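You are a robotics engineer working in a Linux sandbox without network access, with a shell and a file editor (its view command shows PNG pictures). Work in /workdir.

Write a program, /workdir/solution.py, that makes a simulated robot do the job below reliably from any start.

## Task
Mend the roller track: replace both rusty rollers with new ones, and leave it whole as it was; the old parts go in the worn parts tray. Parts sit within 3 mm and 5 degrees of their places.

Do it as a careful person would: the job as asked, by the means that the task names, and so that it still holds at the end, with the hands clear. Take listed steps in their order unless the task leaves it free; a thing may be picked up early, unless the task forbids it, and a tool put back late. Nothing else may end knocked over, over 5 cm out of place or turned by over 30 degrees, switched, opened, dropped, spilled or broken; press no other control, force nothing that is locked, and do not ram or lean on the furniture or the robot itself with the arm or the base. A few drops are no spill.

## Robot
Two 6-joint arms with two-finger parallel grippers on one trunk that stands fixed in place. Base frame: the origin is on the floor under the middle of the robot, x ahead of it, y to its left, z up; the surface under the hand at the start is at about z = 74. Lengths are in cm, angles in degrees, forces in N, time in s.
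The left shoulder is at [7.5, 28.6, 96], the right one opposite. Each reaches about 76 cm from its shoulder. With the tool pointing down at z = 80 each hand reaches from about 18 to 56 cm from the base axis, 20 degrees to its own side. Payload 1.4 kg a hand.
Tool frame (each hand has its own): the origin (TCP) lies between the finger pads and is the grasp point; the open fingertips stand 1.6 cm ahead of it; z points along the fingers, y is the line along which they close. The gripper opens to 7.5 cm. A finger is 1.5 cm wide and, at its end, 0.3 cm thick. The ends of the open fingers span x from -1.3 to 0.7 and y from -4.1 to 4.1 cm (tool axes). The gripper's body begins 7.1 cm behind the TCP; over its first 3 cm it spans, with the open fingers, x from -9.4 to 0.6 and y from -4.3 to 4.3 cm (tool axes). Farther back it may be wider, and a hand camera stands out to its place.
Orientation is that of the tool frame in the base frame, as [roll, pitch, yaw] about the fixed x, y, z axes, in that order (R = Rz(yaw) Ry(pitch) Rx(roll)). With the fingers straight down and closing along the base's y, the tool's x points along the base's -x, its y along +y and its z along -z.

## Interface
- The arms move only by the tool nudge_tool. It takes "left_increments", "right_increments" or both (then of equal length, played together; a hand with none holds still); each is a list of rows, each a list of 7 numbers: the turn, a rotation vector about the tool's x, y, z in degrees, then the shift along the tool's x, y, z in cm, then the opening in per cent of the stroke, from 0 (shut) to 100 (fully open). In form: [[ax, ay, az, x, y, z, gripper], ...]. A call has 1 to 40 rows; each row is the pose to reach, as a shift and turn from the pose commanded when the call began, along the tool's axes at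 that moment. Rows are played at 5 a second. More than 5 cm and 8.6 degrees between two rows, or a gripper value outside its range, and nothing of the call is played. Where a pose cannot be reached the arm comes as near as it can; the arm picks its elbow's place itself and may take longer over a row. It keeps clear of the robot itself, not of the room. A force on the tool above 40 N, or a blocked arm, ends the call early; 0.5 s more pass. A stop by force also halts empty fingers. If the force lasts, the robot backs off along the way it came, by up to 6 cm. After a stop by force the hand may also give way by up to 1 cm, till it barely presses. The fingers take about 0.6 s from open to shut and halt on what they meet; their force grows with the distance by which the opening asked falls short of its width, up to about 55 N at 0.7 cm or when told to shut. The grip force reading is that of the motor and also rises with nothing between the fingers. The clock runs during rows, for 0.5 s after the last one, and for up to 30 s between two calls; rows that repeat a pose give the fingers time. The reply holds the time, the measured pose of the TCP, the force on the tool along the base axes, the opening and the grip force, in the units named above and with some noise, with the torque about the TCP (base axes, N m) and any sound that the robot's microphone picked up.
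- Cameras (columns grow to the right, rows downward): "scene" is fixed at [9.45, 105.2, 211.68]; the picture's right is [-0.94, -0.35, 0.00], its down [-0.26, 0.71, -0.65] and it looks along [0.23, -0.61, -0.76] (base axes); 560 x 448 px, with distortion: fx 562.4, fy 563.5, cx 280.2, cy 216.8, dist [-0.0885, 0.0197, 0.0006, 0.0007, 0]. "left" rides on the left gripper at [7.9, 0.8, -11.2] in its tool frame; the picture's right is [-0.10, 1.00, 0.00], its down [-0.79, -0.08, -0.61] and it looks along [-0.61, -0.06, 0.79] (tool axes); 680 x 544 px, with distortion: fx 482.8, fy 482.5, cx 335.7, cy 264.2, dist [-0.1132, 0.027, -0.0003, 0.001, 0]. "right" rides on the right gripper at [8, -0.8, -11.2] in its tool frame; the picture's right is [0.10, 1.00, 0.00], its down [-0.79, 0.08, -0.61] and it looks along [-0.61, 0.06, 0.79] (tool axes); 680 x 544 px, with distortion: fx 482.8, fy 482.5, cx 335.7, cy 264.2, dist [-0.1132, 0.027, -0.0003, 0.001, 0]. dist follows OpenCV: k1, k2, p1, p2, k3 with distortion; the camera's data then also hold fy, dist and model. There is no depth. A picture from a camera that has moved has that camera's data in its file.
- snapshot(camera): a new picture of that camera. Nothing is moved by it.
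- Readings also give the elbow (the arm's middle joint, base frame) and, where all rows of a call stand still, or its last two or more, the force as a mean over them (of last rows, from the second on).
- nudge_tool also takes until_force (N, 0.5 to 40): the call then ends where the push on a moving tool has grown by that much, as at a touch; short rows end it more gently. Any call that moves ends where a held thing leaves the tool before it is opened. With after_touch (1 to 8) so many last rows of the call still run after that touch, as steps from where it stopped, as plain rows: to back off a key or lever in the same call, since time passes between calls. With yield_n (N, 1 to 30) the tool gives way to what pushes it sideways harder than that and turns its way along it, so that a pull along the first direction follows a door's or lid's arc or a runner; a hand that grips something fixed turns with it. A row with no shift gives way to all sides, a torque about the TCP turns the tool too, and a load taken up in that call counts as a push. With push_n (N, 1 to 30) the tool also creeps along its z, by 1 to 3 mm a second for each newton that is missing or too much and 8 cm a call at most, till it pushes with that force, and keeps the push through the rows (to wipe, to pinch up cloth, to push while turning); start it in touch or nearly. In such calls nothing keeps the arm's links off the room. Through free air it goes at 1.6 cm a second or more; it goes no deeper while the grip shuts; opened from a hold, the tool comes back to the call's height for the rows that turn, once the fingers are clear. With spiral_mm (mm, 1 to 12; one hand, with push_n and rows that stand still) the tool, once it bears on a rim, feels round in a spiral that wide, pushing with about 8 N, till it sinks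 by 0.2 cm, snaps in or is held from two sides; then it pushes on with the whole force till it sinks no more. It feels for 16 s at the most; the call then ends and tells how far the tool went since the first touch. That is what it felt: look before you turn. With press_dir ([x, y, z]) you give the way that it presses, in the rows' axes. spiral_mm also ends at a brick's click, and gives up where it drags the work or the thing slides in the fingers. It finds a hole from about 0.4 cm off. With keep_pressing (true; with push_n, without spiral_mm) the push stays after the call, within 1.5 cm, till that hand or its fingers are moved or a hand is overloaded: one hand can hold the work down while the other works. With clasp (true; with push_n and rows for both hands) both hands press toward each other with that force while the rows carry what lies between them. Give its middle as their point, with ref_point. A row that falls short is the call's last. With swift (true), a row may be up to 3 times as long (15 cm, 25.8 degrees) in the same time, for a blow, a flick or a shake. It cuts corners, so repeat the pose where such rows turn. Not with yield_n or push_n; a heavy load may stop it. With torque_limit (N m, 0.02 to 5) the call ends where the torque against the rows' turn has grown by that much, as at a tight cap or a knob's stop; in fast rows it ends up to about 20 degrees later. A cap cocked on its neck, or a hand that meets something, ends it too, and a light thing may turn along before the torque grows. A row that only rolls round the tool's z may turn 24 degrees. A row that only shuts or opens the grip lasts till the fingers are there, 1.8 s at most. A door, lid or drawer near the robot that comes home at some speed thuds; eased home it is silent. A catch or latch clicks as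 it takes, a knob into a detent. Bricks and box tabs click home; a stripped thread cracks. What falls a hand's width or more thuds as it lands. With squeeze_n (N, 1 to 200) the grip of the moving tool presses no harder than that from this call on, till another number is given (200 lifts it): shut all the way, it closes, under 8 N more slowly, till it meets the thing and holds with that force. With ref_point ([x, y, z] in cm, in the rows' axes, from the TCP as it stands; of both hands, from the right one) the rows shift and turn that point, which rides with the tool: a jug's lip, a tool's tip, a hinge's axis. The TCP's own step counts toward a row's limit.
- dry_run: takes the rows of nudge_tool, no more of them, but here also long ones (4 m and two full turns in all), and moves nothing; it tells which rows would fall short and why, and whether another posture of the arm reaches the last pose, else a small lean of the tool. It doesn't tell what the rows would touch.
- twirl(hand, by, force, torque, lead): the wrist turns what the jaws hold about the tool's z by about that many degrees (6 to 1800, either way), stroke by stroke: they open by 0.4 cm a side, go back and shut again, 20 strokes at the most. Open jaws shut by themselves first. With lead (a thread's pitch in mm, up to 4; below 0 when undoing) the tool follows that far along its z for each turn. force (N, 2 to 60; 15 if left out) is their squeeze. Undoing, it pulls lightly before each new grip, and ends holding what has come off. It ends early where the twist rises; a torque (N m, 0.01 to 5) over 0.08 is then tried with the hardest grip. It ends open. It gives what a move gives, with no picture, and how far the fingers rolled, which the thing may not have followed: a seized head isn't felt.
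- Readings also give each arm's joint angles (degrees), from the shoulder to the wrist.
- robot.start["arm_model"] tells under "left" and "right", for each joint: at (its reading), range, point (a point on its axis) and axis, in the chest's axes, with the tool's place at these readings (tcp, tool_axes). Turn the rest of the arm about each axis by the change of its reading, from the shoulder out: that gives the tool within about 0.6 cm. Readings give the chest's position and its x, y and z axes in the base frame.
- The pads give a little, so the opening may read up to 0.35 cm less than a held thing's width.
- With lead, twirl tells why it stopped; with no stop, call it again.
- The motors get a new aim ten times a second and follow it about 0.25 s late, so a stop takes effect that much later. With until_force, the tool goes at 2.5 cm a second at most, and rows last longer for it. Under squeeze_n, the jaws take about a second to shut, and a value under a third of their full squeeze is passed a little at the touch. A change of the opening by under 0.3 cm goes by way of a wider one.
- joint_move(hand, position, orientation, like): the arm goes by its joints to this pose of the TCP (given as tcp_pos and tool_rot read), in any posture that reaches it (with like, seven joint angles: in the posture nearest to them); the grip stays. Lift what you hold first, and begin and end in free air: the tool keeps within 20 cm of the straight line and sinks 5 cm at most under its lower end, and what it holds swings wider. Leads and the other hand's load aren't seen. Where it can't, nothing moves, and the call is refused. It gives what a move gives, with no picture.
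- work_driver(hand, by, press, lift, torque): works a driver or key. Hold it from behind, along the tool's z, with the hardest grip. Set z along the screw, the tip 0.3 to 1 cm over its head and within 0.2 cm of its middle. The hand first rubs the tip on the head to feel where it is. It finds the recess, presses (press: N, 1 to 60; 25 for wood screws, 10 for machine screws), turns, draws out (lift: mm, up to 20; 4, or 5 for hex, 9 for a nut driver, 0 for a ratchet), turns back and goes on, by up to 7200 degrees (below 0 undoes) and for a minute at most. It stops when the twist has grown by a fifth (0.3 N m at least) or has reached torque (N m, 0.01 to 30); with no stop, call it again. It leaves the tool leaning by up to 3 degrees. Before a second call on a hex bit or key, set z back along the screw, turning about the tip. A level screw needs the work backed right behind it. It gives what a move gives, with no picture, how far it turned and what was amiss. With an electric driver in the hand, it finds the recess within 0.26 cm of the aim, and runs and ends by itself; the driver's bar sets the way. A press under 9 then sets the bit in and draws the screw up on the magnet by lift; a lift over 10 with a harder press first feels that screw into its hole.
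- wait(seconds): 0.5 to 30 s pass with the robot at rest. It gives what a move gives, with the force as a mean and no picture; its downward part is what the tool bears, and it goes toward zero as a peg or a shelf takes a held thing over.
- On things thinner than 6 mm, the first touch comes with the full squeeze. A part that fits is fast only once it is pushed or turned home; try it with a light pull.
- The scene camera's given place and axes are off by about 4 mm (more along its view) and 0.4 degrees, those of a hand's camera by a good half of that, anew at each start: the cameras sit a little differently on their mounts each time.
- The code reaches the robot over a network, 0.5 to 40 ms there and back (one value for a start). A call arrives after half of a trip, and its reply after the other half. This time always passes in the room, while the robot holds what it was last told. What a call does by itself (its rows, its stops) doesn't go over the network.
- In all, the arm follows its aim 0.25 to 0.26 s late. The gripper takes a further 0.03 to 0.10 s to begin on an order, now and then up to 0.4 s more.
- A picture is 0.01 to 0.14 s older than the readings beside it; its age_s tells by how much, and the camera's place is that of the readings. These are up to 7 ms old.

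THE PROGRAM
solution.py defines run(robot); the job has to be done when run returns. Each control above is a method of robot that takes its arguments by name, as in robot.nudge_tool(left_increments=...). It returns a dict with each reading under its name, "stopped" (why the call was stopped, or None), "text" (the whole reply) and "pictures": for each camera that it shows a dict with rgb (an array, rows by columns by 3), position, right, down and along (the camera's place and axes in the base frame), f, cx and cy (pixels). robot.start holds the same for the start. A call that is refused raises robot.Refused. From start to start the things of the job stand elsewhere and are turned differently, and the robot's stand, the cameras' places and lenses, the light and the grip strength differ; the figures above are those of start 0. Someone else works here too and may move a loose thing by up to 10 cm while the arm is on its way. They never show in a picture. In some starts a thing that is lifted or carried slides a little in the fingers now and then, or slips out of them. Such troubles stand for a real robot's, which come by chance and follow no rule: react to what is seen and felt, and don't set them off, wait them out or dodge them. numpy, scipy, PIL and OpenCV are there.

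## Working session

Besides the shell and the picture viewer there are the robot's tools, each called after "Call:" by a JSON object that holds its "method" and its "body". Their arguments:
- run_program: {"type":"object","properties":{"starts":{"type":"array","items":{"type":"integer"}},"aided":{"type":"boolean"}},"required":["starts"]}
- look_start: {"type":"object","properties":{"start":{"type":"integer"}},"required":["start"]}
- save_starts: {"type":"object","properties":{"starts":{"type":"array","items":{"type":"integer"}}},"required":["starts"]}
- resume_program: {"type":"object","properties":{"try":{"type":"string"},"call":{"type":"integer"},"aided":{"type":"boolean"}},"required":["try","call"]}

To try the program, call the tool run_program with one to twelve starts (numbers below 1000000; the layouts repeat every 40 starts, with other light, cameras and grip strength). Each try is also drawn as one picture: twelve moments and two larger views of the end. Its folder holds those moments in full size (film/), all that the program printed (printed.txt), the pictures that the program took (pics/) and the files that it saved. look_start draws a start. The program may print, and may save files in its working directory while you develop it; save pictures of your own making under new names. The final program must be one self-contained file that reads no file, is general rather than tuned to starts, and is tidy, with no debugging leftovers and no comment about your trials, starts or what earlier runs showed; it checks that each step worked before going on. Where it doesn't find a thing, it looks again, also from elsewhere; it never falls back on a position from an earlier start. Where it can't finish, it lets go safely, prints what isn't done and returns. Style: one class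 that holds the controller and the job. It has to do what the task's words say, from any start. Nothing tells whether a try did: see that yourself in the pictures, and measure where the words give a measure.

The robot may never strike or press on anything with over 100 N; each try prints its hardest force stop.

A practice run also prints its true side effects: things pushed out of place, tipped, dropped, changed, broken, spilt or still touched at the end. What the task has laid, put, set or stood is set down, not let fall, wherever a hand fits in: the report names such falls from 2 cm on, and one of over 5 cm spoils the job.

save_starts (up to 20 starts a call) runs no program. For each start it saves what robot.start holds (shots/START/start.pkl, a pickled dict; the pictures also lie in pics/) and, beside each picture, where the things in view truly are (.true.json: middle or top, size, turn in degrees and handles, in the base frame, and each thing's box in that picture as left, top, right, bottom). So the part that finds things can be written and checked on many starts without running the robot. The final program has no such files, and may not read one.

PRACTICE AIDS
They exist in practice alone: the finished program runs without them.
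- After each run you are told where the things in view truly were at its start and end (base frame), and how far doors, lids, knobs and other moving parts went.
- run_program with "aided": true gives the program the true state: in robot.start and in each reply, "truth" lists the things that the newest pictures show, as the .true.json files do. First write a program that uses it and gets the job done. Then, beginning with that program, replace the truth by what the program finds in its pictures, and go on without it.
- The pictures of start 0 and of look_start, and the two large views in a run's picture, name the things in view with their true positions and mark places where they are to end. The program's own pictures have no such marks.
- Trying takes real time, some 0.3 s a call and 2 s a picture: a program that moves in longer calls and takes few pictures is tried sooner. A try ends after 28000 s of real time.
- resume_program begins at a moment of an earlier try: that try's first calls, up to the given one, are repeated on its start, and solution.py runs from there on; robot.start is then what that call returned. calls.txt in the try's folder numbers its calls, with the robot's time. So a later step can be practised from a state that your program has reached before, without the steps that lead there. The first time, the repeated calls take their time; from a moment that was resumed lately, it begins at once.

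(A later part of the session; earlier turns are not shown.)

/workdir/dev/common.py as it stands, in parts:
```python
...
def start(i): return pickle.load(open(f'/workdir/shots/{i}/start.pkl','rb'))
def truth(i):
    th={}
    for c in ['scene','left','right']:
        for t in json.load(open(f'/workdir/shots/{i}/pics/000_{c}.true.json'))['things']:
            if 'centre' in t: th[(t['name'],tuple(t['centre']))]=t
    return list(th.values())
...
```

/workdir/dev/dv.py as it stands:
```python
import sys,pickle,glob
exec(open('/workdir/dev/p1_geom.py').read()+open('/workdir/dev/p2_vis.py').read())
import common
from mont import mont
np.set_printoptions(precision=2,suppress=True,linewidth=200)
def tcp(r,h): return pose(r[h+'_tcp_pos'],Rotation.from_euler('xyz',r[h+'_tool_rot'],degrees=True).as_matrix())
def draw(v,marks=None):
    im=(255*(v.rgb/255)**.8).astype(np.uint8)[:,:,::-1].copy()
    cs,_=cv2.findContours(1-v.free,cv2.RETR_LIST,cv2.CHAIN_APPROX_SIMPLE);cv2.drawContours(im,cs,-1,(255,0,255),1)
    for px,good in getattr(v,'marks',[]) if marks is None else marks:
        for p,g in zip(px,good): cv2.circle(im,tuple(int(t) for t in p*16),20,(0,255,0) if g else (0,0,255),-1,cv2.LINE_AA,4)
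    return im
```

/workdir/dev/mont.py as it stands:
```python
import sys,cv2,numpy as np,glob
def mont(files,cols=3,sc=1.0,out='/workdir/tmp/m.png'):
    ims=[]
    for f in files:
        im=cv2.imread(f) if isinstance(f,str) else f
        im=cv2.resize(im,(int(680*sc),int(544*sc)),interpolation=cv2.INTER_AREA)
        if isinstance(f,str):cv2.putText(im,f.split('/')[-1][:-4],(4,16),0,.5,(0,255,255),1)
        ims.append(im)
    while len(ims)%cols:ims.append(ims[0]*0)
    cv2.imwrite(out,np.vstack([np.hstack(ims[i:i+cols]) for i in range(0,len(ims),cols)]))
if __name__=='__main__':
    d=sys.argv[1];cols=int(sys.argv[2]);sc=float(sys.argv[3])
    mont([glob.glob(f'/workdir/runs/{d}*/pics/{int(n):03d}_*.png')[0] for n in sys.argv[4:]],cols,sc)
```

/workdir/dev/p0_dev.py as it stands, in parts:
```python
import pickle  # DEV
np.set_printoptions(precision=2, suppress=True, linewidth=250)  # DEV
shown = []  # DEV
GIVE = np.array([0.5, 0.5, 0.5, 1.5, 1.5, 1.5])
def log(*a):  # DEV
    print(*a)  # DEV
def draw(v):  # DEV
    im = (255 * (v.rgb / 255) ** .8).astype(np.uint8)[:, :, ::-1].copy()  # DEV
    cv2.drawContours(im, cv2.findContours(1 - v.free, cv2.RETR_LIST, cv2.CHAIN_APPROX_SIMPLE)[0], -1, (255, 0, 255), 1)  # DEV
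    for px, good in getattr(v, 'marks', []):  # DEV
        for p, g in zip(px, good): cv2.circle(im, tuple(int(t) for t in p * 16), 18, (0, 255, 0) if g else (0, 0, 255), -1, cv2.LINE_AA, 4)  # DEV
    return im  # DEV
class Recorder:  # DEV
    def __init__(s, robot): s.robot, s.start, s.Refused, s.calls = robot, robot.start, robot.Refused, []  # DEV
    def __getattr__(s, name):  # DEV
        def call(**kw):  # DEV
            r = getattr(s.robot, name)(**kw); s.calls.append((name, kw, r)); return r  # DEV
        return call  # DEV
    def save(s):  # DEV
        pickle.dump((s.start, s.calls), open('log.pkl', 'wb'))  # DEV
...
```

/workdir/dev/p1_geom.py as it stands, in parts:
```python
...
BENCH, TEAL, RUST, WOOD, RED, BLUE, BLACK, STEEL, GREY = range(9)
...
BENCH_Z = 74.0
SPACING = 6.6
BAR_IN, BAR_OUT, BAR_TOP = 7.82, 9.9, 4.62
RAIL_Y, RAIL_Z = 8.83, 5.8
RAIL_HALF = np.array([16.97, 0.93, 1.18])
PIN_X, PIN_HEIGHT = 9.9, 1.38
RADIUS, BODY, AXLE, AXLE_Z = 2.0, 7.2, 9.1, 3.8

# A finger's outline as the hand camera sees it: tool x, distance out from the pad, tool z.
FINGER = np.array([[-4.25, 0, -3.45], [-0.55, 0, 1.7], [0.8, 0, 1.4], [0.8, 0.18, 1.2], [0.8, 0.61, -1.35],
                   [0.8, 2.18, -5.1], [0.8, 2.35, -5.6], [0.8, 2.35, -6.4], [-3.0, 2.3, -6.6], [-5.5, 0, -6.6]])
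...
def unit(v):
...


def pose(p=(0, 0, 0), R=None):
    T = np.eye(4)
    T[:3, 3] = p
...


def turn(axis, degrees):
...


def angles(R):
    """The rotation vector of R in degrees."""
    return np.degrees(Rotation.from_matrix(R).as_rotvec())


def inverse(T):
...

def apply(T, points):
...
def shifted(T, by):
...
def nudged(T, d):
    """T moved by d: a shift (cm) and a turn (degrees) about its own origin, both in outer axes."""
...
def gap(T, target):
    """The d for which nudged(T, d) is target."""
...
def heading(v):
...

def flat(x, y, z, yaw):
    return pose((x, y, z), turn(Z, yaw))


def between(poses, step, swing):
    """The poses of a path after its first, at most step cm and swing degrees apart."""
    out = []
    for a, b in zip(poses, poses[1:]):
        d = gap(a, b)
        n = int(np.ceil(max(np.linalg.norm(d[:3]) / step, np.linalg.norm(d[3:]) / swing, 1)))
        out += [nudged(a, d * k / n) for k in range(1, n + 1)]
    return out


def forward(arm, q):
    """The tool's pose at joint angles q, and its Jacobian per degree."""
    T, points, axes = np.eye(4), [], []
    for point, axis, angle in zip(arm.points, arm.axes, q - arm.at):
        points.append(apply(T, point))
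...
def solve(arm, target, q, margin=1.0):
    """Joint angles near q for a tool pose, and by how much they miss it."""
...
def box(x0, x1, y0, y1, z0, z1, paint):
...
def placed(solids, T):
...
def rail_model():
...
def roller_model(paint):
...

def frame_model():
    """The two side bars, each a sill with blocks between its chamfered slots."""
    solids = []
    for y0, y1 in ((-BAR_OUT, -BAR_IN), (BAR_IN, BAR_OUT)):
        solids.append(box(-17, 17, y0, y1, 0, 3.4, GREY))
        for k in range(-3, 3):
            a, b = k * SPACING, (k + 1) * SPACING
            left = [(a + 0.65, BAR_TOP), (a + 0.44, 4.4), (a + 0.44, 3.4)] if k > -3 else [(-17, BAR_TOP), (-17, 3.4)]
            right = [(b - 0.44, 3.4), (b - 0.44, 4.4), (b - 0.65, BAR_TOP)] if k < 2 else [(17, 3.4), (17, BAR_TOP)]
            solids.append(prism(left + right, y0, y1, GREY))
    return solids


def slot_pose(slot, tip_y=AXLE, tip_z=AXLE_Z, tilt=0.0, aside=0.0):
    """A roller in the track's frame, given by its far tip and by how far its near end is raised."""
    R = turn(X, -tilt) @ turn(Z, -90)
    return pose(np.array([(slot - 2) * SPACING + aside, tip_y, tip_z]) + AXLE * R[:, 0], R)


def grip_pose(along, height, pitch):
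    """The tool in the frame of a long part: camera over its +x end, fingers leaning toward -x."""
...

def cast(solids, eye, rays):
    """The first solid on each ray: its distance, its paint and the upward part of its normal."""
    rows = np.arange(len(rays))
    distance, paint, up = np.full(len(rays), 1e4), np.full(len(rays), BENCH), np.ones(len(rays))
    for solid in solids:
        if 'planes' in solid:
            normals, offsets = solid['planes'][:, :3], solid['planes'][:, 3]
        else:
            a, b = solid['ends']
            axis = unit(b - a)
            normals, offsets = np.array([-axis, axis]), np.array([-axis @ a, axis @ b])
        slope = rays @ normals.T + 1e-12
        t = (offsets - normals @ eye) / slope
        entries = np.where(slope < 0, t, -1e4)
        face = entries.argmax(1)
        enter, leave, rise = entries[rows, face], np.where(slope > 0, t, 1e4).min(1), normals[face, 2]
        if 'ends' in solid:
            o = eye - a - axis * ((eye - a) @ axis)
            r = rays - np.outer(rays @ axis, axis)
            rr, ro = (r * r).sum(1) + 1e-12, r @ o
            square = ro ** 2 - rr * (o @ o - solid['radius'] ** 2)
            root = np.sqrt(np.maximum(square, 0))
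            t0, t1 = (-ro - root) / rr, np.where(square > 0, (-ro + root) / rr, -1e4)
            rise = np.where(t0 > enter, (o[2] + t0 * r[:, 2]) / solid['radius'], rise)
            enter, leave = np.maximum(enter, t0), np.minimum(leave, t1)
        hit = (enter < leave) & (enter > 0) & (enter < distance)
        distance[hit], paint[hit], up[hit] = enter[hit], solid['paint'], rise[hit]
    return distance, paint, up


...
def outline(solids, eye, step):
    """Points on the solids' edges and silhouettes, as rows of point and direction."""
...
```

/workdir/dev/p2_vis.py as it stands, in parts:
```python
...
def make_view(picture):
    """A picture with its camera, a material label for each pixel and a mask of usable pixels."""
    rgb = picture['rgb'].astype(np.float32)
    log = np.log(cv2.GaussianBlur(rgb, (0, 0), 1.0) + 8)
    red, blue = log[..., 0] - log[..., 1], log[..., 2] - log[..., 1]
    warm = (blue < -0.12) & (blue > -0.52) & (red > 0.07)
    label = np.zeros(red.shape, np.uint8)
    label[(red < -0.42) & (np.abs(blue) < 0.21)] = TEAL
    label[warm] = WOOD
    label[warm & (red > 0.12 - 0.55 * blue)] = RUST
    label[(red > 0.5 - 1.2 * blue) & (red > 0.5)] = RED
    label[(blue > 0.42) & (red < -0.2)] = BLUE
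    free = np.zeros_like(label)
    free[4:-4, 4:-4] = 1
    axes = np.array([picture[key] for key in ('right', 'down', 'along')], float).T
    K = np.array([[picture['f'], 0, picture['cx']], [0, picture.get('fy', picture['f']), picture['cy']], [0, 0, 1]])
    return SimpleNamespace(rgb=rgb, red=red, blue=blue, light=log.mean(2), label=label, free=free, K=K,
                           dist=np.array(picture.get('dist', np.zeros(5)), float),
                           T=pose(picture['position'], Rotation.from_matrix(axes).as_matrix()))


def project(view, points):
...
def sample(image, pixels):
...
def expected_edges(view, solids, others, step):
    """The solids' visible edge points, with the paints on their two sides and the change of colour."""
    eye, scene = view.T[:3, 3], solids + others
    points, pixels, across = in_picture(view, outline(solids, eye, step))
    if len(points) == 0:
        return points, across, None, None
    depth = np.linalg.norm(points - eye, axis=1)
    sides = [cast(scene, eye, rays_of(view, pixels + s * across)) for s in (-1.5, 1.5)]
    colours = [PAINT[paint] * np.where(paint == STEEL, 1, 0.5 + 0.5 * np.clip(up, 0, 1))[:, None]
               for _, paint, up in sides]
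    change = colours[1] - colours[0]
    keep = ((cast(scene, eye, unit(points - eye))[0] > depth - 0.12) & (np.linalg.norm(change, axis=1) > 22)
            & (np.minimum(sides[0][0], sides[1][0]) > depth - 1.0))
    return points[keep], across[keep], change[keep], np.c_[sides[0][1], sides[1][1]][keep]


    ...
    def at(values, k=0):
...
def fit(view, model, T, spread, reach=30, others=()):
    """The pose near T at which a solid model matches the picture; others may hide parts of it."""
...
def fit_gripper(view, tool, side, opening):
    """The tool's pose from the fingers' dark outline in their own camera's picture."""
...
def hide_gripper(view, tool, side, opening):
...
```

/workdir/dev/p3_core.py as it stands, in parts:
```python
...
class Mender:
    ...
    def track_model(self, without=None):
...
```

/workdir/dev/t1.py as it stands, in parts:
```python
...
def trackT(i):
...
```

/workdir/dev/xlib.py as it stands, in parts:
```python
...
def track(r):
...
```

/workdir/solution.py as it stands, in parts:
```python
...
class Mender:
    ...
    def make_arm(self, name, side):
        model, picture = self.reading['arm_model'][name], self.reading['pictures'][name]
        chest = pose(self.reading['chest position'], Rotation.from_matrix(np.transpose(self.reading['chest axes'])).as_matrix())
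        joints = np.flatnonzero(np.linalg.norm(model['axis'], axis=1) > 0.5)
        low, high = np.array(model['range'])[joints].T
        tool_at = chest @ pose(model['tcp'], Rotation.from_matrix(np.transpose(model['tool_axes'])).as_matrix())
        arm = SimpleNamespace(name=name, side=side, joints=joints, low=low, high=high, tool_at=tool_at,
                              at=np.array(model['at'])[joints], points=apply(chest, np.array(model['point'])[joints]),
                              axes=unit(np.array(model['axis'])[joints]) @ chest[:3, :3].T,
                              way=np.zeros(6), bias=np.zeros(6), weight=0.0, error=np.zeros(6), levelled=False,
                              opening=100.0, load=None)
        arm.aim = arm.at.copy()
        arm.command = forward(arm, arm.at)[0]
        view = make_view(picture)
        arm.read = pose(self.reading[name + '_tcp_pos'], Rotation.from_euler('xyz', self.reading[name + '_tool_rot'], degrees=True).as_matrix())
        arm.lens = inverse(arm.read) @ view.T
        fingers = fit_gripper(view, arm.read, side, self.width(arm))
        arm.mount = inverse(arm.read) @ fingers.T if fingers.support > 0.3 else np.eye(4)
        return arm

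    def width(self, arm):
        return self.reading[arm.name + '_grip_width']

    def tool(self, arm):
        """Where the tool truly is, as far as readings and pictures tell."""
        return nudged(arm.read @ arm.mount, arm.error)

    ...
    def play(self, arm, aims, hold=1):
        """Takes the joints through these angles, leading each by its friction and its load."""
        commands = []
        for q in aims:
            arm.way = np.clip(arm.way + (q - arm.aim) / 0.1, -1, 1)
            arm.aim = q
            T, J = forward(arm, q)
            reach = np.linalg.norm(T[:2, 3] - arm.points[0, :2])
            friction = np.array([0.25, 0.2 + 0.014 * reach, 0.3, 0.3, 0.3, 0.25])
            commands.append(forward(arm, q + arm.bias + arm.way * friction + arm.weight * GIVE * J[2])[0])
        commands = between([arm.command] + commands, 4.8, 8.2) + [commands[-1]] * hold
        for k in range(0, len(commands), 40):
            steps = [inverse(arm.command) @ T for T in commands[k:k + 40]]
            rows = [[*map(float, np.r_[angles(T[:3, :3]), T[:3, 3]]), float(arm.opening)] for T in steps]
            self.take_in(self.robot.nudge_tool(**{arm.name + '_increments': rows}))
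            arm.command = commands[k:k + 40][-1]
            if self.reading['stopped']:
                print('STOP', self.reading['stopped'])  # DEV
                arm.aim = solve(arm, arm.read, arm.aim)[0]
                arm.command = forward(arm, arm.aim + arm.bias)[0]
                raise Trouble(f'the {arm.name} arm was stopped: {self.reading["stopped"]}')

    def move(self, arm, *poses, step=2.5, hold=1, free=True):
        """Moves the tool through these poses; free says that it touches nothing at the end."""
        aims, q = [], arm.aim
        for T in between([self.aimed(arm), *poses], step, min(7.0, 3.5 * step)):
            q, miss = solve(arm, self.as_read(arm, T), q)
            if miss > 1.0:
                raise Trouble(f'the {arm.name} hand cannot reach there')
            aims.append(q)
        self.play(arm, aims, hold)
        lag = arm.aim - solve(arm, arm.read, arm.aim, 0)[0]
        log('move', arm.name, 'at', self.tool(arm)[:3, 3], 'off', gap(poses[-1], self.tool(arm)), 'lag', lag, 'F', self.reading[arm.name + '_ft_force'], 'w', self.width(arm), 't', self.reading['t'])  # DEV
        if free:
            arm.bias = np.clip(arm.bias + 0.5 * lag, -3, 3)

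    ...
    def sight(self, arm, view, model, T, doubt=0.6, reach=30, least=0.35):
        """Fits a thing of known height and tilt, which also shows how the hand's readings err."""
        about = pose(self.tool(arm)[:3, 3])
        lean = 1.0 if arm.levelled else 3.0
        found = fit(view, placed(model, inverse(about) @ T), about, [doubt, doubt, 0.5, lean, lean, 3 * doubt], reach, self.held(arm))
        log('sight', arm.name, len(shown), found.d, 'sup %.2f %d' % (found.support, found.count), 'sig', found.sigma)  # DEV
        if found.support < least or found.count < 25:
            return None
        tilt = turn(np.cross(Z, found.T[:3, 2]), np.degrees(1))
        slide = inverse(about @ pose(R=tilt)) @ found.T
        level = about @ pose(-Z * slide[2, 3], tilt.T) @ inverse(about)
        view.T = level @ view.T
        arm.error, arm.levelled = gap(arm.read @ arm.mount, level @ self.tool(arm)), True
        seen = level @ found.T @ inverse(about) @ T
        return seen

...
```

View /workdir/tmp/m.png

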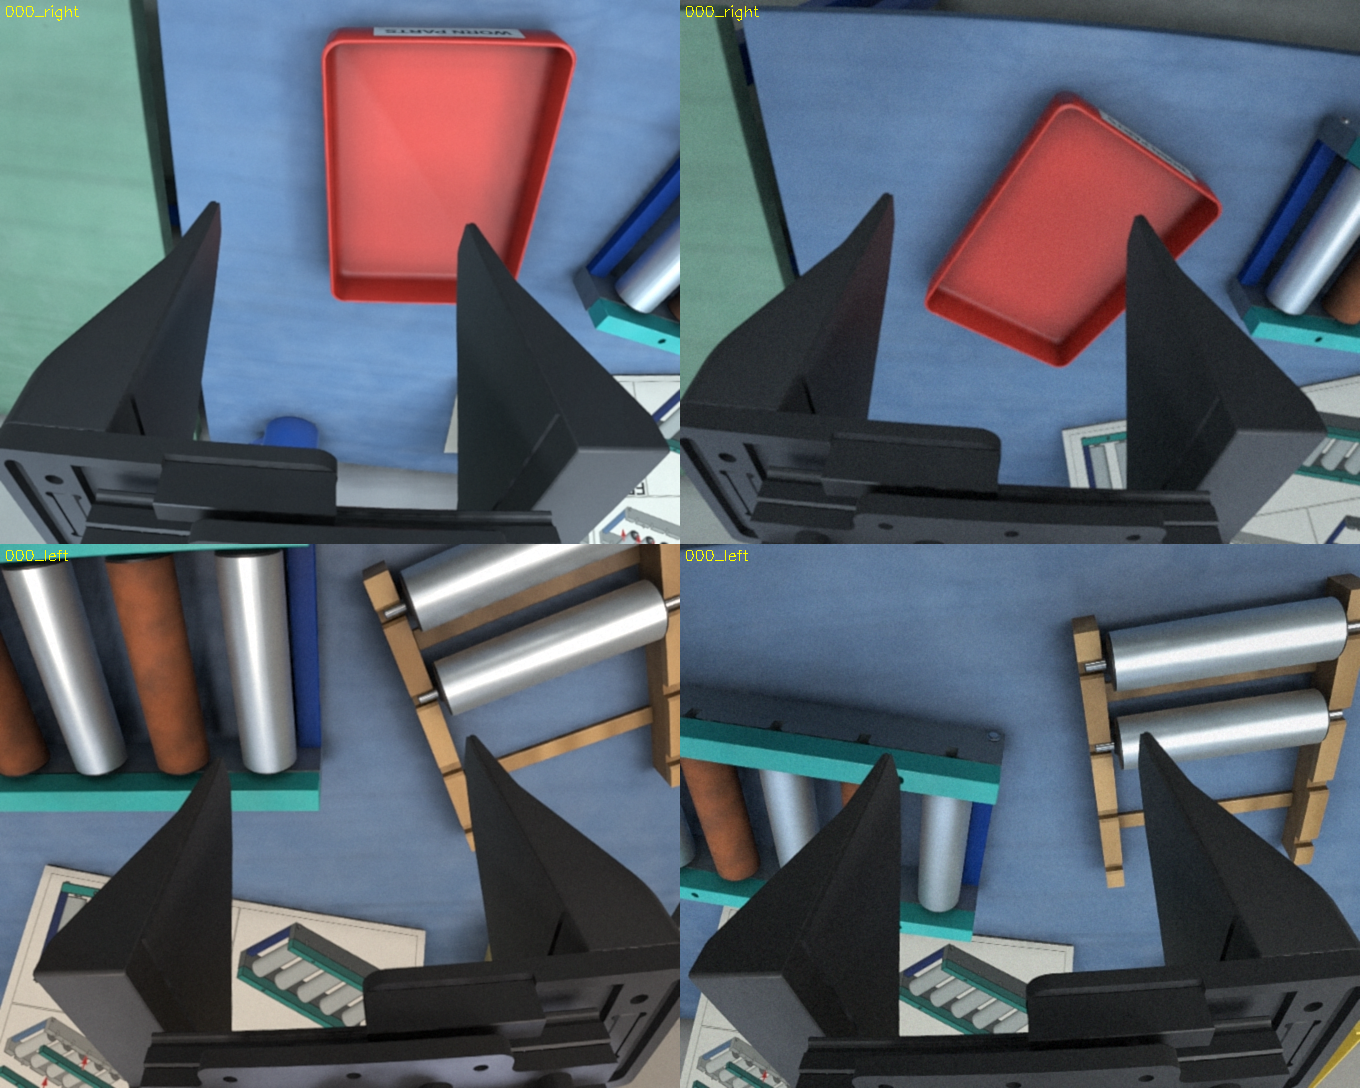

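```bash
cd /workdir/dev; python3 - <<'E'
s=open('p1_geom.py').read()
s=s.replace('''def slot_pose(''','''def track_model(slots, sides):
    solids = frame_model()
    for side in sides:
        solids += placed(rail_model(), rail_pose(side))
    for slot, paint in enumerate(slots):
        if paint is not None:
            solids += placed(roller_model(paint), slot_pose(slot))
    return solids


def rail_pose(side=NEAR, height=0.0):
    return pose((0, side * RAIL_Y, RAIL_Z + height))


def slot_pose(''')
s=s.replace("RADIUS, BODY, AXLE, AXLE_Z = 2.0, 7.2, 9.1, 3.8\n","RADIUS, BODY, AXLE, AXLE_Z = 2.0, 7.2, 9.1, 3.8\nNEAR, FAR = -1, 1\nTRAY_HALF, TRAY_RIM, TRAY_FLOOR = np.array([12.0, 8.5]), 4.0, 0.4\n")
s=s.replace('''def frame_model():''','''def tray_model():
    x, y = TRAY_HALF
    return [box(-x, x, -y, y, 0, TRAY_RIM, RED)]


def frame_model():''')
open('p1_geom.py','w').write(s)
s=open('p2_vis.py').read()
s=s.replace("np.where(paint == STEEL, 1,","np.where(np.isin(paint, (STEEL, RED)), 1,")
s=s.replace("""    free = np.zeros_like(label)
""","""    light = log.mean(2)
    bench = (label == BENCH) & (blue - red > 0.26) & (blue > 0.08)
    bright = light > (np.median(light[bench]) if bench.any() else 0) + 0.25
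    steel = (label == BENCH) & bright & (blue > -0.12) & (red > -0.2)
    free = np.zeros_like(label)
""")
s=s.replace("rgb=rgb, red=red, blue=blue, light=log.mean(2), label=label,","rgb=rgb, label=label, bench=bench & ~steel, steel=steel,")
s=s.rstrip()+'''


def material(view, paint):
    return view.steel if paint == STEEL else view.label == paint


def from_above(view, mask, height):
    """A mask of the picture laid out on GRID, as if all that it shows lay at this height."""
    pixels = project(view, GRID + Z * height).astype(np.float32)
    return cv2.remap((mask * view.free).astype(np.float32), pixels, None, cv2.INTER_LINEAR)


def within(points, T, half):
    return (np.abs(apply(inverse(T), points)[..., :2]) <= half).all(-1)


def stamp(yaw, half, offsets=(0,)):
    """Rectangles side by side, as a kernel for maps on GRID."""
    n = int(np.hypot(half[0], half[1] + max(offsets)) / CELL) + 1
    cells = np.dstack([*np.mgrid[-n:n + 1, -n:n + 1] * CELL, np.zeros((2 * n + 1, 2 * n + 1))])
    return np.any([within(cells, flat(0, 0, 0, yaw) @ pose(y * Y), half) for y in offsets], 0).astype(np.float32)


def matches(view, paint, height, half, offsets=(0,), least=0.3):
    """Level poses, best first, at which rectangles of that material stand out in the picture."""
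    hit, seen = from_above(view, material(view, paint), height), from_above(view, view.free, height)
    yaws, scores = np.arange(-90, 90, 4), []
    for yaw in yaws:
        kernels = [stamp(yaw, np.add(half, more), offsets) for more in (0, 0.8, 2.0)]
        core, inner, outer = (cv2.filter2D(image, -1, kernel, borderType=cv2.BORDER_CONSTANT)
                              for image, kernel in zip((2 * hit - 0.6 * seen - 0.4 * hit, hit, hit), kernels))
        scores.append(core / kernels[0].sum() - (outer - inner) / (kernels[2].sum() - kernels[1].sum()))
    best, way, out = np.max(scores, 0), np.argmax(scores, 0), []
    while best.max() > least and len(out) < 8:
        cell = np.unravel_index(best.argmax(), best.shape)
        out.append(pose(GRID[cell] + Z * height, turn(Z, yaws[way[cell]])))
        view.scores = getattr(view, 'scores', []) + [best.max()]  # DEV
        best[within(GRID, out[-1], (half[0], 3))] = 0
    return out


'''
open('p2_vis.py','w').write(s)
s=open('p1_geom.py').read()
s=s.replace("# A finger's outline","""# The cells of maps of the bench.
CELL = 0.5
GRID = np.dstack(np.broadcast_arrays(*np.ogrid[10:85:CELL, -75:70:CELL], BENCH_Z))

# A finger's outline""")
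open('p1_geom.py','w').write(s)
E
cat > t9.py <<'E'
from dv import *
import time
from t1 import trackT
def views(i):
    s=common.start(i)
    for h,side in(('left',1),('right',-1)):
        v=make_view(s['pictures'][h]);f=fit_gripper(v,tcp(s,h),side,7.5);hide_gripper(v,f.T,side,7.5);yield h,v
def dy(a,b): return (a-b+90)%180-90
for i in range(0,40,2):
    th=common.truth(i);T=trackT(i);tr=[t for t in th if t['name']=='worn parts tray'];sp=[t for t in th if t['name']=='track roller']
    for h,v in views(i):
        o='%2d %s'%(i,h[0]);t0=time.time()
        v.scores=[];m=matches(v,TEAL,6.5,(17,1.2),(-RAIL_Y,RAIL_Y),.25)
        o+=' track '+' '.join('%.2f(%.0f,%.0f)'%(s,np.linalg.norm(M[:2,3]-T[:2,3]),dy(heading(M[:3,0]),heading(T[:3,0]))) for s,M in list(zip(v.scores,m))[:2])
        v.scores=[];m=matches(v,RED,2.5,TRAY_HALF,least=.25)
        o+=' | tray '+' '.join('%.2f(%.0f,%.0f)'%(s,np.linalg.norm(M[:2,3]-tr[0]['centre'][:2]),dy(heading(M[:3,0]),tr[0]['yaw']+90)) for s,M in list(zip(v.scores,m))[:1])
        v.scores=[];m=matches(v,STEEL,3,(7,1.3),least=.3)
        def near(M):
            d=[np.linalg.norm(M[:2,3]-t['centre'][:2]) for t in sp];k=np.argmin(d);return '%s%.0f'%('S' if sp[k]['centre'][2]<77.5 else 't',d[k])
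        o+=' | steel '+' '.join('%.2f(%s)'%(s,near(M)) for s,M in zip(v.scores,m))
        print(o,'%.1fs'%(time.time()-t0))
E
python3 t9.py
```

```text
 0 l track 0.53(0,1) | tray  | steel 0.85(S0) 0.57(t19) 0.53(t4) 0.53(S1) 0.53(t3) 0.52(t25) 0.39(t26) 1.1s
 0 r track 0.62(2,1) 0.40(18,1) | tray 0.45(4,11) | steel 0.73(t3) 0.72(t4) 0.62(t20) 0.55(t26) 0.37(t5) 1.1s
 2 l track 0.31(2,-2) | tray  | steel 0.76(t47) 0.69(t28) 0.69(S1) 0.67(t30) 0.60(t34) 0.60(t43) 0.58(t27) 0.54(t1) 1.1s
 2 r track 0.54(3,-2) | tray 0.50(2,2) | steel 0.90(t2) 0.89(t4) 0.75(t1) 0.74(t30) 0.73(t43) 0.63(t47) 0.57(t32) 0.53(t35) 1.1s
 4 l track 0.31(20,1) 0.28(4,-3) | tray  | steel 0.70(t27) 0.70(t24) 0.66(t14) 0.66(S2) 0.53(t25) 0.52(t1) 0.44(t12) 0.40(t18) 1.1s
 4 r track 0.76(1,1) 0.47(18,1) | tray 0.33(2,2) | steel 0.82(t1) 0.61(t1) 0.61(t27) 0.61(t20) 0.60(t25) 0.55(t28) 0.43(t25) 0.38(t2) 1.2s
 6 l track 0.46(1,-0) 0.30(16,-0) | tray  | steel 0.75(t1) 0.70(S1) 0.67(t0) 0.63(t39) 0.58(t26) 0.56(t43) 0.56(S1) 0.52(t48) 1.1s
 6 r track 0.84(1,-4) 0.43(17,-4) | tray 0.34(1,-8) | steel 0.93(t2) 0.87(t2) 0.76(t2) 0.71(t43) 0.67(t46) 0.67(t26) 0.65(t22) 0.59(t41) 1.1s
 8 l track 0.47(1,0) 0.31(18,0) | tray  | steel 0.79(t3) 0.75(t17) 0.65(t3) 0.57(S2) 0.48(t28) 0.43(t29) 0.35(t9) 0.30(t18) 1.1s
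 8 r track  | tray 0.89(3,-1) | steel 0.47(t39) 0.42(t19) 0.36(t24) 0.33(t6) 1.1s
10 l track 0.61(2,-4) 0.37(19,-4) | tray  | steel 0.75(S2) 0.74(t2) 0.70(S2) 0.70(t25) 0.67(t0) 0.55(t30) 0.53(t52) 0.53(t35) 1.1s
10 r track 0.65(1,4) 0.36(17,4) | tray 0.43(5,-81) | steel 0.90(t4) 0.70(t34) 0.69(t27) 0.68(t4) 0.57(t30) 0.55(t36) 0.50(t31) 0.50(t42) 1.1s
12 l track 0.29(21,-3) 0.27(3,-3) | tray  | steel 0.72(S2) 0.64(t15) 0.61(S2) 0.54(t23) 0.47(t0) 0.42(t0) 0.41(t18) 0.38(t34) 1.1s
12 r track 0.68(1,1) 0.40(18,1) | tray 0.40(2,9) | steel 0.90(t3) 0.88(t2) 0.58(t24) 0.56(t17) 0.54(t22) 0.53(t27) 0.51(t18) 0.50(t27) 1.1s
14 l track 0.41(0,2) | tray  | steel 0.74(t21) 0.60(t18) 0.59(t36) 0.57(S1) 0.48(S1) 0.46(t3) 0.45(t9) 0.36(t3) 1.1s
14 r track 0.43(20,6) 0.38(3,6) | tray 0.33(2,11) | steel 0.78(t1) 0.70(t1) 0.62(t12) 0.57(t16) 0.55(t22) 0.41(t18) 0.41(t2) 0.36(t15) 1.1s
16 l track 0.57(0,0) 0.26(18,0) | tray  | steel 0.97(S0) 0.97(S0) 0.94(t2) 0.85(t1) 0.72(t31) 0.61(t43) 0.53(t44) 0.52(t24) 1.1s
16 r track 0.69(2,0) 0.31(16,0) | tray 0.34(8,86) | steel 0.85(t3) 0.81(t2) 0.71(t2) 0.63(t44) 0.63(t32) 0.61(t32) 0.60(t45) 0.43(t29) 1.2s
18 l track 0.27(1,-0) | tray  | steel 0.81(t1) 0.80(t51) 0.69(t20) 0.67(t44) 0.66(t1) 0.66(t39) 0.65(t35) 0.61(S1) 1.1s
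18 r track 0.45(1,-0) | tray  | steel 0.81(t27) 0.71(S47) 0.69(t30) 0.67(S48) 0.65(t38) 0.58(t3) 0.52(t45) 0.51(t34) 1.1s
20 l track 0.54(1,-0) 0.40(17,-0) | tray  | steel 0.84(t27) 0.77(S2) 0.75(t5) 0.59(t35) 0.57(t6) 0.48(S4) 0.40(t28) 0.37(t26) 1.2s
20 r track 0.38(3,4) | tray 0.53(2,0) | steel 0.63(S36) 0.63(S22) 0.62(t1) 0.61(t32) 0.56(t29) 0.50(t2) 0.41(t1) 0.36(S29) 1.1s
22 l track 0.46(2,2) 0.26(19,2) | tray  | steel 0.69(t22) 0.67(t1) 0.51(t25) 0.43(t2) 0.39(t6) 0.36(t27) 0.34(S1) 1.1s
22 r track 0.50(2,-2) 0.37(20,-2) | tray  | steel 0.62(t1) 0.58(t18) 0.55(t0) 0.55(t24) 0.44(t1) 0.33(t25) 0.33(t15) 0.31(t20) 1.1s
24 l track 0.49(2,5) 0.29(16,9) | tray  | steel 0.79(S2) 0.73(t20) 0.70(S1) 0.68(t3) 0.68(t23) 0.65(t27) 0.64(t7) 0.42(S8) 1.1s
24 r track 0.50(3,5) 0.44(20,5) | tray 0.44(1,6) | steel 0.73(t31) 0.68(t15) 0.61(t1) 0.57(t21) 0.48(t1) 0.45(t22) 0.42(t17) 0.41(t33) 1.1s
26 l track 0.46(1,-1) 0.32(19,-1) | tray  | steel 0.76(t17) 0.74(t1) 0.58(t17) 0.54(S1) 0.49(t19) 0.48(t2) 0.38(t6) 0.36(t20) 1.1s
26 r track 0.65(1,-1) 0.39(18,-1) | tray 0.55(2,-9) | steel 0.64(t22) 0.61(t26) 0.54(t2) 0.44(t3) 0.43(t29) 0.40(t16) 0.31(t3) 1.1s
28 l track 0.45(2,2) 0.28(18,2) | tray  | steel 0.96(S2) 0.82(t5) 0.60(S1) 0.34(S7) 0.34(t10) 0.33(S7) 1.1s
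28 r track 0.61(1,2) 0.38(19,2) | tray 0.57(2,-73) | steel 0.93(t2) 0.87(t2) 0.82(t27) 0.65(t16) 0.58(t19) 0.51(t24) 0.51(t31) 0.43(t26) 1.1s
30 l track 0.41(2,-3) | tray  | steel 0.69(t2) 0.68(t1) 0.67(t26) 0.64(t25) 0.62(t22) 0.59(t1) 0.42(t31) 0.40(S2) 1.1s
30 r track 0.54(0,1) 0.26(17,1) | tray 0.43(2,-1) | steel 0.81(t42) 0.76(t38) 0.76(t27) 0.64(t2) 0.62(t29) 0.59(t3) 0.57(t25) 0.48(t28) 1.1s
32 l track 0.51(2,4) 0.36(17,4) | tray  | steel 0.86(t2) 0.86(S3) 0.78(S2) 0.77(t1) 0.59(t42) 0.56(t18) 0.55(t40) 0.48(t38) 1.1s
32 r track 0.63(1,-4) 0.34(19,0) | tray  | steel 0.78(t1) 0.72(t1) 0.57(t42) 0.56(t19) 0.55(t29) 0.50(t38) 0.48(t31) 0.45(t17) 1.2s
34 l track 0.31(21,-1) 0.29(3,-1) | tray  | steel 0.80(S4) 0.73(t48) 0.65(t14) 0.53(t1) 0.49(t17) 0.49(t1) 0.46(S4) 0.45(t30) 1.1s
34 r track 0.75(1,-1) 0.33(18,-1) | tray 0.27(1,0) | steel 0.67(t1) 0.65(t35) 0.59(t32) 0.58(t16) 0.55(t24) 0.53(t22) 0.52(t31) 0.48(t27) 1.1s
36 l track 0.79(2,4) 0.45(16,4) | tray  | steel 0.81(t1) 0.72(S2) 0.68(t27) 0.63(t19) 0.59(S2) 0.59(t20) 0.56(t2) 0.50(t25) 1.1s
36 r track 0.66(1,4) 0.28(18,4) | tray 0.48(2,-85) | steel 0.97(t3) 0.80(t2) 0.50(t16) 0.46(t17) 1.1s
38 l track 0.32(2,2) | tray  | steel 0.55(t27) 0.54(t46) 0.51(t39) 0.50(t45) 0.50(t27) 0.46(t3) 0.41(t38) 0.40(t3) 1.1s
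38 r track 0.54(3,2) 0.26(17,2) | tray  | steel 0.96(t3) 0.84(t2) 0.79(t2) 0.65(t43) 0.61(t28) 0.60(t18) 0.59(t37) 0.59(t24) 1.1s
```

```bash
cd /workdir/dev; ls; tail -50 p2_vis.py; cat > t10.py <<'E'
from dv import *
import time
from t1 import trackT
def views(i):
    s=common.start(i)
    for h,side in(('left',1),):
        v=make_view(s['pictures'][h]);f=fit_gripper(v,tcp(s,h),side,7.5);hide_gripper(v,f.T,side,7.5);yield h,v
for i in range(0,40,2):
    th=common.truth(i);sp=[t for t in th if t['name']=='track roller']
    for h,v in views(i):
        o='%2d %s'%(i,h[0]);t0=time.time()
        v.scores=[];m=matches(v,STEEL,3,(7,1.3),least=.3)
        def near(M):
            d=[np.linalg.norm(M[:2,3]-t['centre'][:2]) for t in sp];k=np.argmin(d);return '%s%.0f'%('S' if sp[k]['centre'][2]<77.5 else 't',d[k])
        for s,M in zip(v.scores,m):
            f=fit(v,roller_model(STEEL),M,[1.5,1.5,1.5,.01,5,5],30)
            if near(M)[0]=='S' or int(near(M)[1:])>6: o+=' %s:%.2f/%d/z%.0f'%(near(M),f.support,f.count,f.T[2,3]-74)
        print(o,'%.1fs'%(time.time()-t0))
E
python3 t10.py
```

```text
calib.py
col.py
common.py
dv.py
e1.py
e2.py
e3.py
kin_part.py
mont.py
mv.py
p0_dev.py
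p1_geom.py
p2_vis.py
p3_core.py
reach.py
reach2.py
t1.py
t2.py
t3.py
t4.py
t5.py
t6.py
t7.py
t8.py
t9.py
vis.py
x1.py
xlib.py


def hide_gripper(view, tool, side, opening):
    mask = np.zeros_like(view.free)
    for polygon in gripper_outline(side, opening):
        ring = along_lines(zip(polygon, np.roll(polygon, -1, 0)), 0.2)[:, :3]
        for points in (polygon, ring):
            cv2.fillPoly(mask, [np.rint(project(view, apply(tool, points))).astype(np.int32)], 1)
    view.free[cv2.dilate(mask, cv2.getStructuringElement(cv2.MORPH_ELLIPSE, (7, 7))) > 0] = 0


def material(view, paint):
    return view.steel if paint == STEEL else view.label == paint


def from_above(view, mask, height):
    """A mask of the picture laid out on GRID, as if all that it shows lay at this height."""
    pixels = project(view, GRID + Z * height).astype(np.float32)
    return cv2.remap((mask * view.free).astype(np.float32), pixels, None, cv2.INTER_LINEAR)


def within(points, T, half):
    return (np.abs(apply(inverse(T), points)[..., :2]) <= half).all(-1)


def stamp(yaw, half, offsets=(0,)):
    """Rectangles side by side, as a kernel for maps on GRID."""
    n = int(np.hypot(half[0], half[1] + max(offsets)) / CELL) + 1
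    cells = np.dstack([*np.mgrid[-n:n + 1, -n:n + 1] * CELL, np.zeros((2 * n + 1, 2 * n + 1))])
    return np.any([within(cells, flat(0, 0, 0, yaw) @ pose(y * Y), half) for y in offsets], 0).astype(np.float32)


def matches(view, paint, height, half, offsets=(0,), least=0.3):
    """Level poses, best first, at which rectangles of that material stand out in the picture."""
    hit, seen = from_above(view, material(view, paint), height), from_above(view, view.free, height)
    yaws, scores = np.arange(-90, 90, 4), []
    for yaw in yaws:
        kernels = [stamp(yaw, np.add(half, more), offsets) for more in (0, 0.8, 2.0)]
        core, inner, outer = (cv2.filter2D(image, -1, kernel, borderType=cv2.BORDER_CONSTANT)
                              for image, kernel in zip((2 * hit - 0.6 * seen - 0.4 * hit, hit, hit), kernels))
        scores.append(core / kernels[0].sum() - (outer - inner) / (kernels[2].sum() - kernels[1].sum()))
    best, way, out = np.max(scores, 0), np.argmax(scores, 0), []
    while best.max() > least and len(out) < 8:
        cell = np.unravel_index(best.argmax(), best.shape)
        out.append(pose(GRID[cell] + Z * height, turn(Z, yaws[way[cell]])))
        view.scores = getattr(view, 'scores', []) + [best.max()]  # DEV
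        best[within(GRID, out[-1], (half[0], 3))] = 0
    return out


 0 l S0:0.75/73/z2 t19:0.53/27/z4 S1:0.74/34/z2 t25:0.29/9/z3 t26:0.30/21/z1 0.4s
 2 l t47:0.60/21/z3 t28:0.46/16/z2 S1:0.80/78/z2 t30:0.30/23/z3 t34:0.63/17/z2 t43:0.24/11/z1 t27:0.27/18/z4 0.4s
 4 l t27:0.08/6/z2 t24:0.65/37/z4 t14:0.48/43/z0 S2:1.00/75/z3 t25:0.54/7/z3 t12:0.40/35/z5 t18:0.69/11/z4 0.4s
 6 l S1:0.99/73/z2 t39:0.33/16/z1 t26:0.45/25/z2 t43:0.93/28/z4 S1:0.97/61/z2 t48:0.00/0/z3 0.4s
 8 l t17:0.47/30/z2 S2:1.00/75/z2 t28:0.41/13/z3 t29:0.35/21/z4 t9:0.43/22/z4 t18:0.34/15/z2 0.4s
10 l S2:0.92/61/z3 S2:0.95/59/z3 t25:0.44/38/z2 t30:0.23/10/z1 t52:0.68/15/z4 t35:0.43/30/z3 0.4s
12 l S2:0.89/79/z3 t15:0.35/25/z3 S2:0.36/34/z2 t23:0.26/18/z2 t18:0.34/19/z2 t34:0.00/0/z3 0.4s
14 l t21:0.47/38/z2 t18:0.48/29/z5 t36:0.00/0/z3 S1:0.93/71/z2 S1:0.84/42/z2 t9:0.53/19/z2 0.4s
16 l S0:0.85/78/z2 S0:0.74/70/z2 t31:0.40/39/z2 t43:0.60/6/z4 t44:0.37/7/z2 t24:0.53/31/z4 0.4s
18 l t51:0.66/21/z3 t20:0.32/28/z2 t44:0.62/30/z4 t39:0.39/13/z0 t35:0.45/28/z3 S1:0.97/74/z2 0.4s
20 l t27:0.51/33/z4 S2:0.95/39/z4 t35:0.24/18/z1 S4:1.00/26/z4 t28:0.47/22/z4 t26:0.51/25/z4 0.4s
22 l t22:0.61/38/z4 t25:0.43/15/z2 t27:0.41/19/z2 S1:0.97/68/z3 0.4s
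24 l S2:0.74/56/z2 t20:0.61/43/z3 S1:0.96/68/z2 t23:0.51/41/z3 t27:0.29/9/z2 t7:0.61/34/z2 S8:0.37/18/z2 0.4s
26 l t17:0.61/43/z5 t17:0.50/29/z4 S1:0.99/82/z3 t19:0.28/8/z3 t20:0.36/21/z2 0.4s
28 l S2:0.93/78/z3 S1:0.76/38/z3 S7:0.47/28/z3 t10:0.28/11/z2 S7:0.43/25/z3 0.4s
30 l t26:0.41/27/z3 t25:0.48/15/z4 t22:0.30/23/z4 t31:0.29/18/z2 S2:0.95/57/z3 0.4s
32 l S3:0.85/82/z2 S2:0.97/74/z3 t42:0.48/44/z1 t18:0.51/30/z2 t40:0.48/11/z4 t38:0.46/16/z3 0.4s
34 l S4:0.79/64/z3 t48:0.17/4/z3 t14:0.36/27/z4 t17:0.40/31/z2 S4:0.67/46/z2 t30:0.26/12/z2 0.4s
36 l S2:0.83/59/z-4 t27:0.43/29/z4 t19:0.38/18/z1 S2:0.68/41/z3 t20:0.42/32/z4 t25:0.58/19/z2 0.4s
38 l t27:0.39/22/z2 t46:0.46/22/z3 t39:0.27/13/z2 t45:0.46/22/z3 t27:0.42/33/z3 t38:0.28/13/z5 0.4s
```

```bash
cd /workdir/dev; python3 - <<'E'
s=open('p2_vis.py').read()
s=s.replace("""    return cv2.remap((mask * view.free).astype(np.float32), pixels""","""    return cv2.remap((mask * view.clear).astype(np.float32), pixels""")
s=s.replace("from_above(view, view.free, height)","from_above(view, view.clear, height)")
s=s.replace("(2 * hit - 0.6 * seen - 0.4 * hit, hit, hit)","(1.6 * hit - 0.6 * seen, hit, hit)")
s=s.replace("steel=steel, free=free, K=K,\n","steel=steel, free=free,\n                           clear=free, K=K,")
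s=s.replace("K=K,                           dist=","K=K, dist=")
s=s.replace('''def material(view, paint):''','''def hide_solids(view, solids):
    points = outline(solids, view.T[:3, 3], 1.0)[:, :3]
    hull = cv2.convexHull(np.rint(project(view, points)).astype(np.int32))
    view.clear = cv2.fillConvexPoly(view.free.copy(), hull, 0)


def material(view, paint):''')
open('p2_vis.py','w').write(s)
s=open('p1_geom.py').read()
s=s.replace('''def flat(x, y, z, yaw):
    return pose((x, y, z), turn(Z, yaw))
''','''def flat(x, y, z, yaw):
    return pose((x, y, z), turn(Z, yaw))


def upright(T):
    """T rolled about its x axis till its y axis is level."""
    y = unit(np.cross(Z, T[:3, 0]))
    return pose(T[:3, 3], np.c_[T[:3, 0], y, np.cross(T[:3, 0], y)])


def facing(T, direction):
    """T, or T turned half round about its z axis, whichever has its x axis along the direction."""
    return T if T[:3, 0] @ direction >= 0 else T @ flat(0, 0, 0, 180)


def apart(a, b):
    return np.linalg.norm(np.subtract(a[:2], b[:2]))
''')
s=s.replace("# The cells of maps","""# The arms: degrees that each joint gives per N cm, and the tool's height for crossing the bench.
SOFTNESS = np.array([0.0072, 0.0072, 0.0072, 0.058, 0.058, 0.058])
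CROSSING_Z = BENCH_Z + 12.5

# The cells of maps""")
s=s.replace('''def cast(solids''','''def make_part(paint, T, seat=None):
    """A rail or a roller at T; seat is its pose in the track's frame if it sits there."""
    rail = paint == TEAL
    return SimpleNamespace(paint=paint, T=T, seat=seat, model=rail_model() if rail else roller_model(paint),
                           width=1.86 if rail else 3.95, weight=2.0 if rail else 2.5, grip=None, slot=None)


def cast(solids''')
open('p1_geom.py','w').write(s)
s=open('p0_dev.py').read()
s=s.replace("GIVE = np.array([0.5, 0.5, 0.5, 1.5, 1.5, 1.5])\n","")
open('p0_dev.py','w').write(s)
E
grep -n "SimpleNamespace(rgb" -A3 p2_vis.py
cat > p3_job.py <<'E'
# ---------------------------------------------------------------- the robot and its job

class Trouble(Exception):
    """A step did not work; the job goes on from what is then known."""


class TrackMender:
    """Lifts the near rail off, tilts the rollers out from under the far one and in again, and refits the rail."""

    def __init__(self, robot):
        self.robot = robot
        self.reading = dict(robot.start)
        self.arms = self.left, self.right = self.make_arm('left', 1), self.make_arm('right', -1)
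        self.track = self.tray = None
        self.slots, self.worn = None, []
        self.loose_rail = None
        self.strays = []
        self.spares_near = np.array([40.0, 28.0])
        self.discarded = 0
        self.bench = np.zeros(GRID.shape[:2], np.float32)
        self.troubles = 0

    # ---- arms

    def make_arm(self, name, side):
        model = self.reading['arm_model'][name]
        chest = pose(self.reading['chest position'], rotation(self.reading['chest axes']))
        joints = np.flatnonzero(np.linalg.norm(model['axis'], axis=1) > 0.5)
        low, high = np.array(model['range'])[joints].T
        arm = SimpleNamespace(
            name=name, side=side, low=low, high=high, at=np.array(model['at'])[joints],
            points=apply(chest, np.array(model['point'])[joints]),
            axes=unit(np.array(model['axis'])[joints]) @ chest[:3, :3].T,
            tool_at=chest @ pose(model['tcp'], rotation(model['tool_axes'])),
            way=np.zeros(6), bias=np.zeros(6), lift=0.0, lifted=0.0, opening=7.5,
            error=np.zeros(6), levelled=False, parked=False, load=None)
        arm.aim, arm.command, arm.read = arm.at.copy(), arm.tool_at, self.read_pose(arm)
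        view = make_view(self.reading['pictures'][name])
        fingers = fit_gripper(view, arm.read, side, self.width(arm))
        arm.lens = inverse(arm.read) @ view.T
        arm.mount = inverse(arm.read) @ fingers.T if fingers.support > 0.3 else np.eye(4)
        return arm

    def read_pose(self, arm):
        R = Rotation.from_euler('xyz', self.reading[arm.name + '_tool_rot'], degrees=True).as_matrix()
        return pose(self.reading[arm.name + '_tcp_pos'], R)

    def width(self, arm):
        return self.reading[arm.name + '_grip_width']

    def tool(self, arm):
        """Where the tool truly is, as far as readings and pictures tell."""
        return nudged(arm.read @ arm.mount, arm.error)

    def aimed(self, arm):
        return nudged(forward(arm, arm.aim)[0] @ arm.mount, arm.error)

    def as_read(self, arm, T):
        return nudged(T, -arm.error) @ inverse(arm.mount)

    def posture(self, arm, T):
        """Joint angles for a tool pose, and the degrees left to the nearest limit (below 0: out of reach)."""
        target, q = self.as_read(arm, T), arm.at.copy()
        q[0] += heading(target[:3, 3] - arm.points[0]) - heading(arm.tool_at[:3, 3] - arm.points[0])
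        roll = q[5] + angles(forward(arm, q)[0][:3, :3].T @ target[:3, :3])[2]
        q[5] = np.clip((roll + 180) % 360 - 180, arm.low[5], arm.high[5])
        q, miss = solve(arm, target, q)
        room = (np.minimum(q - arm.low, arm.high - q) - [1, 1, 18, 1, 1, 1]).min()
        return q, room if miss < 0.05 else min(room, 0) - 10 * miss

    def play(self, arm, aims, hold):
        """Takes the joints through these angles, leading each by its friction and by the force it is to lift with."""
        commands = []
        for q, lift in zip(aims, np.linspace(arm.lifted, arm.lift, len(aims) + 1)[1:]):
            arm.way, arm.aim = np.clip(arm.way + (q - arm.aim) / 0.1, -1, 1), q
            T, J = forward(arm, q)
            friction = np.array([0.25, 0.2 + 0.014 * apart(T[:3, 3], arm.points[0]), 0.3, 0.3, 0.3, 0.25])
            lever = T[:3, :3] @ inverse(arm.load.grip)[:3, 3] if arm.load else np.zeros(3)
            torque = lift * (np.degrees(J[2]) + np.cross(lever, Z) @ J[3:])
            commands.append(forward(arm, q + arm.bias + arm.way * friction + SOFTNESS * torque)[0])
        commands = between([arm.command] + commands, 4.8, 8.2) + commands[-1:] * hold
        arm.lifted, arm.parked = arm.lift, False
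        while commands:
            batch, commands = commands[:40], commands[40:]
            steps = [inverse(arm.command) @ T for T in batch]
            rows = [np.r_[angles(T[:3, :3]), T[:3, 3], 100 * arm.opening / 7.5].tolist() for T in steps]
            try:
                self.reading.update(self.robot.nudge_tool(**{arm.name + '_increments': rows}))
            except self.robot.Refused as refusal:
                arm.aim = solve(arm, arm.read, arm.aim)[0]
                raise Trouble(f'a move was refused: {refusal}') from None
            arm.command, arm.read = batch[-1], self.read_pose(arm)
            if self.reading['stopped']:
                log('STOPPED', self.reading['text'])  # DEV
                arm.aim = solve(arm, arm.read, arm.aim)[0]
                arm.command = forward(arm, arm.aim + arm.bias)[0]
                raise Trouble(f'the {arm.name} arm stopped: {self.reading["stopped"]}')
            if arm.load and self.width(arm) < arm.load.width - 0.8:
                raise Trouble(f'the {arm.name} hand has lost its part')

    def move(self, arm, *poses, step=2.5, hold=2, touch=False):
        """Moves the tool through these poses. Unless it may end in touch, what it falls short by is learnt."""
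        aims, q = [], arm.aim
        for T in between([self.aimed(arm), *poses], step, min(7.0, 4 * step)):
            q, miss = solve(arm, self.as_read(arm, T), q)
            if miss > 1.5:
                raise Trouble(f'the {arm.name} hand cannot reach there')
            aims.append(q)
        self.play(arm, aims, hold)
        lag = arm.aim - solve(arm, arm.read, arm.aim, 0)[0]
        log('  move', arm.name[0], 't', self.reading['t'], 'at', self.tool(arm)[:3, 3], 'off', gap(poses[-1], self.tool(arm)), 'lag', lag, 'F', self.reading[arm.name + '_ft_force'], 'w', self.width(arm))  # DEV
        if not touch:
            arm.bias = np.clip(arm.bias + 0.25 * np.clip(lag, -1, 1), -2, 2)

    def travel(self, arm, T):
        """Goes up, across and down to a tool pose, turning the way round that the wrist can."""
        for other in self.arms:
            if other is not arm and not other.parked and not self.out_of_way(arm, T):
                self.park(other)
        a, b = (shifted(P, Z * max(0, CROSSING_Z - P[2, 3])) for P in (self.aimed(arm), T))
        change = self.posture(arm, b)[0] - solve(arm, self.as_read(arm, a), arm.aim)[0]
        spin = change[0] - change[5]
        rest = gap(a, nudged(b, np.r_[0, 0, 0, -spin * Z]))
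        path = [nudged(nudged(a, s * rest), np.r_[0, 0, 0, s * spin * Z]) for s in np.linspace(0, 1, 4)]
        self.move(arm, *path, T, step=3.0 if arm.load else 4.0)

    def parking(self, arm):
        return flat(26, 42 * arm.side, BENCH_Z + 26, 180 + 25 * arm.side) @ grip_pose(0, 0, 0)

    def out_of_way(self, arm, T):
        return apart(T[:3, 3], self.parking(arm)[:3, 3]) < 0.01

    def park(self, arm):
        self.travel(arm, self.parking(arm))
        arm.parked = True

    def carry(self, arm, frame, *poses, **how):
        """Moves the held part through poses that are given in that frame."""
        self.move(arm, *[frame @ P @ arm.load.grip for P in poses], **how)

    def carried(self, arm):
        """The held part's pose in the track's frame."""
        return inverse(self.track) @ self.tool(arm) @ inverse(arm.load.grip)

    def set_fingers(self, arm, opening):
        arm.opening = opening
        self.play(arm, [arm.aim], 2)

    def release(self, arm, opening):
        """Lets go of a part that is borne from below, and draws the hand up."""
        arm.load, arm.lift = None, 0.0
        self.set_fingers(arm, opening)
        self.move(arm, shifted(self.aimed(arm), 6 * Z), step=1.5)

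    # ---- looking

    def look(self, arm):
        view = make_view(self.robot.snapshot(camera=arm.name)['pictures'][arm.name])
        arm.read = view.T @ inverse(arm.lens)
        view.T = self.tool(arm) @ inverse(arm.mount) @ arm.lens
        hide_gripper(view, self.tool(arm), arm.side, self.width(arm))
        if arm.load:
            hide_solids(view, self.held(arm))
        shown.append(view)  # DEV
        return view

    def look_over(self, arm, place):
        """A picture from well above a place on the bench; after trouble, from another side."""
        yaw = heading(arm.points[0, :2] - place[:2]) + (0, 30, -30)[self.troubles % 3]
        target = flat(place[0], place[1], BENCH_Z + 3, yaw)
        options = [target @ grip_pose(0, 0, pitch) @ pose((-7.0, 0, -back))
                   for back in (22, 18) for pitch in (0, -10, 10, -20, 20, 30, 40)]
        options = [T for T in options if T[2, 3] > BENCH_Z + 16]
        self.travel(arm, max(options, key=lambda T: min(self.posture(arm, T)[1], 8)))
        return self.look(arm)

    def search(self, what, spot, near, arm=None):
        """Looks at a place, then farther and farther from it, till spot(arm, view) has its thing well in view."""
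        places = [(x, y) for x in (28, 42, 56) for y in range(-55, 56, 22)]
        for place in [near] + sorted(places, key=lambda p: apart(p, near)):
            for _ in range(3):
                hand = arm or (self.left if place[1] > 10 else self.right)
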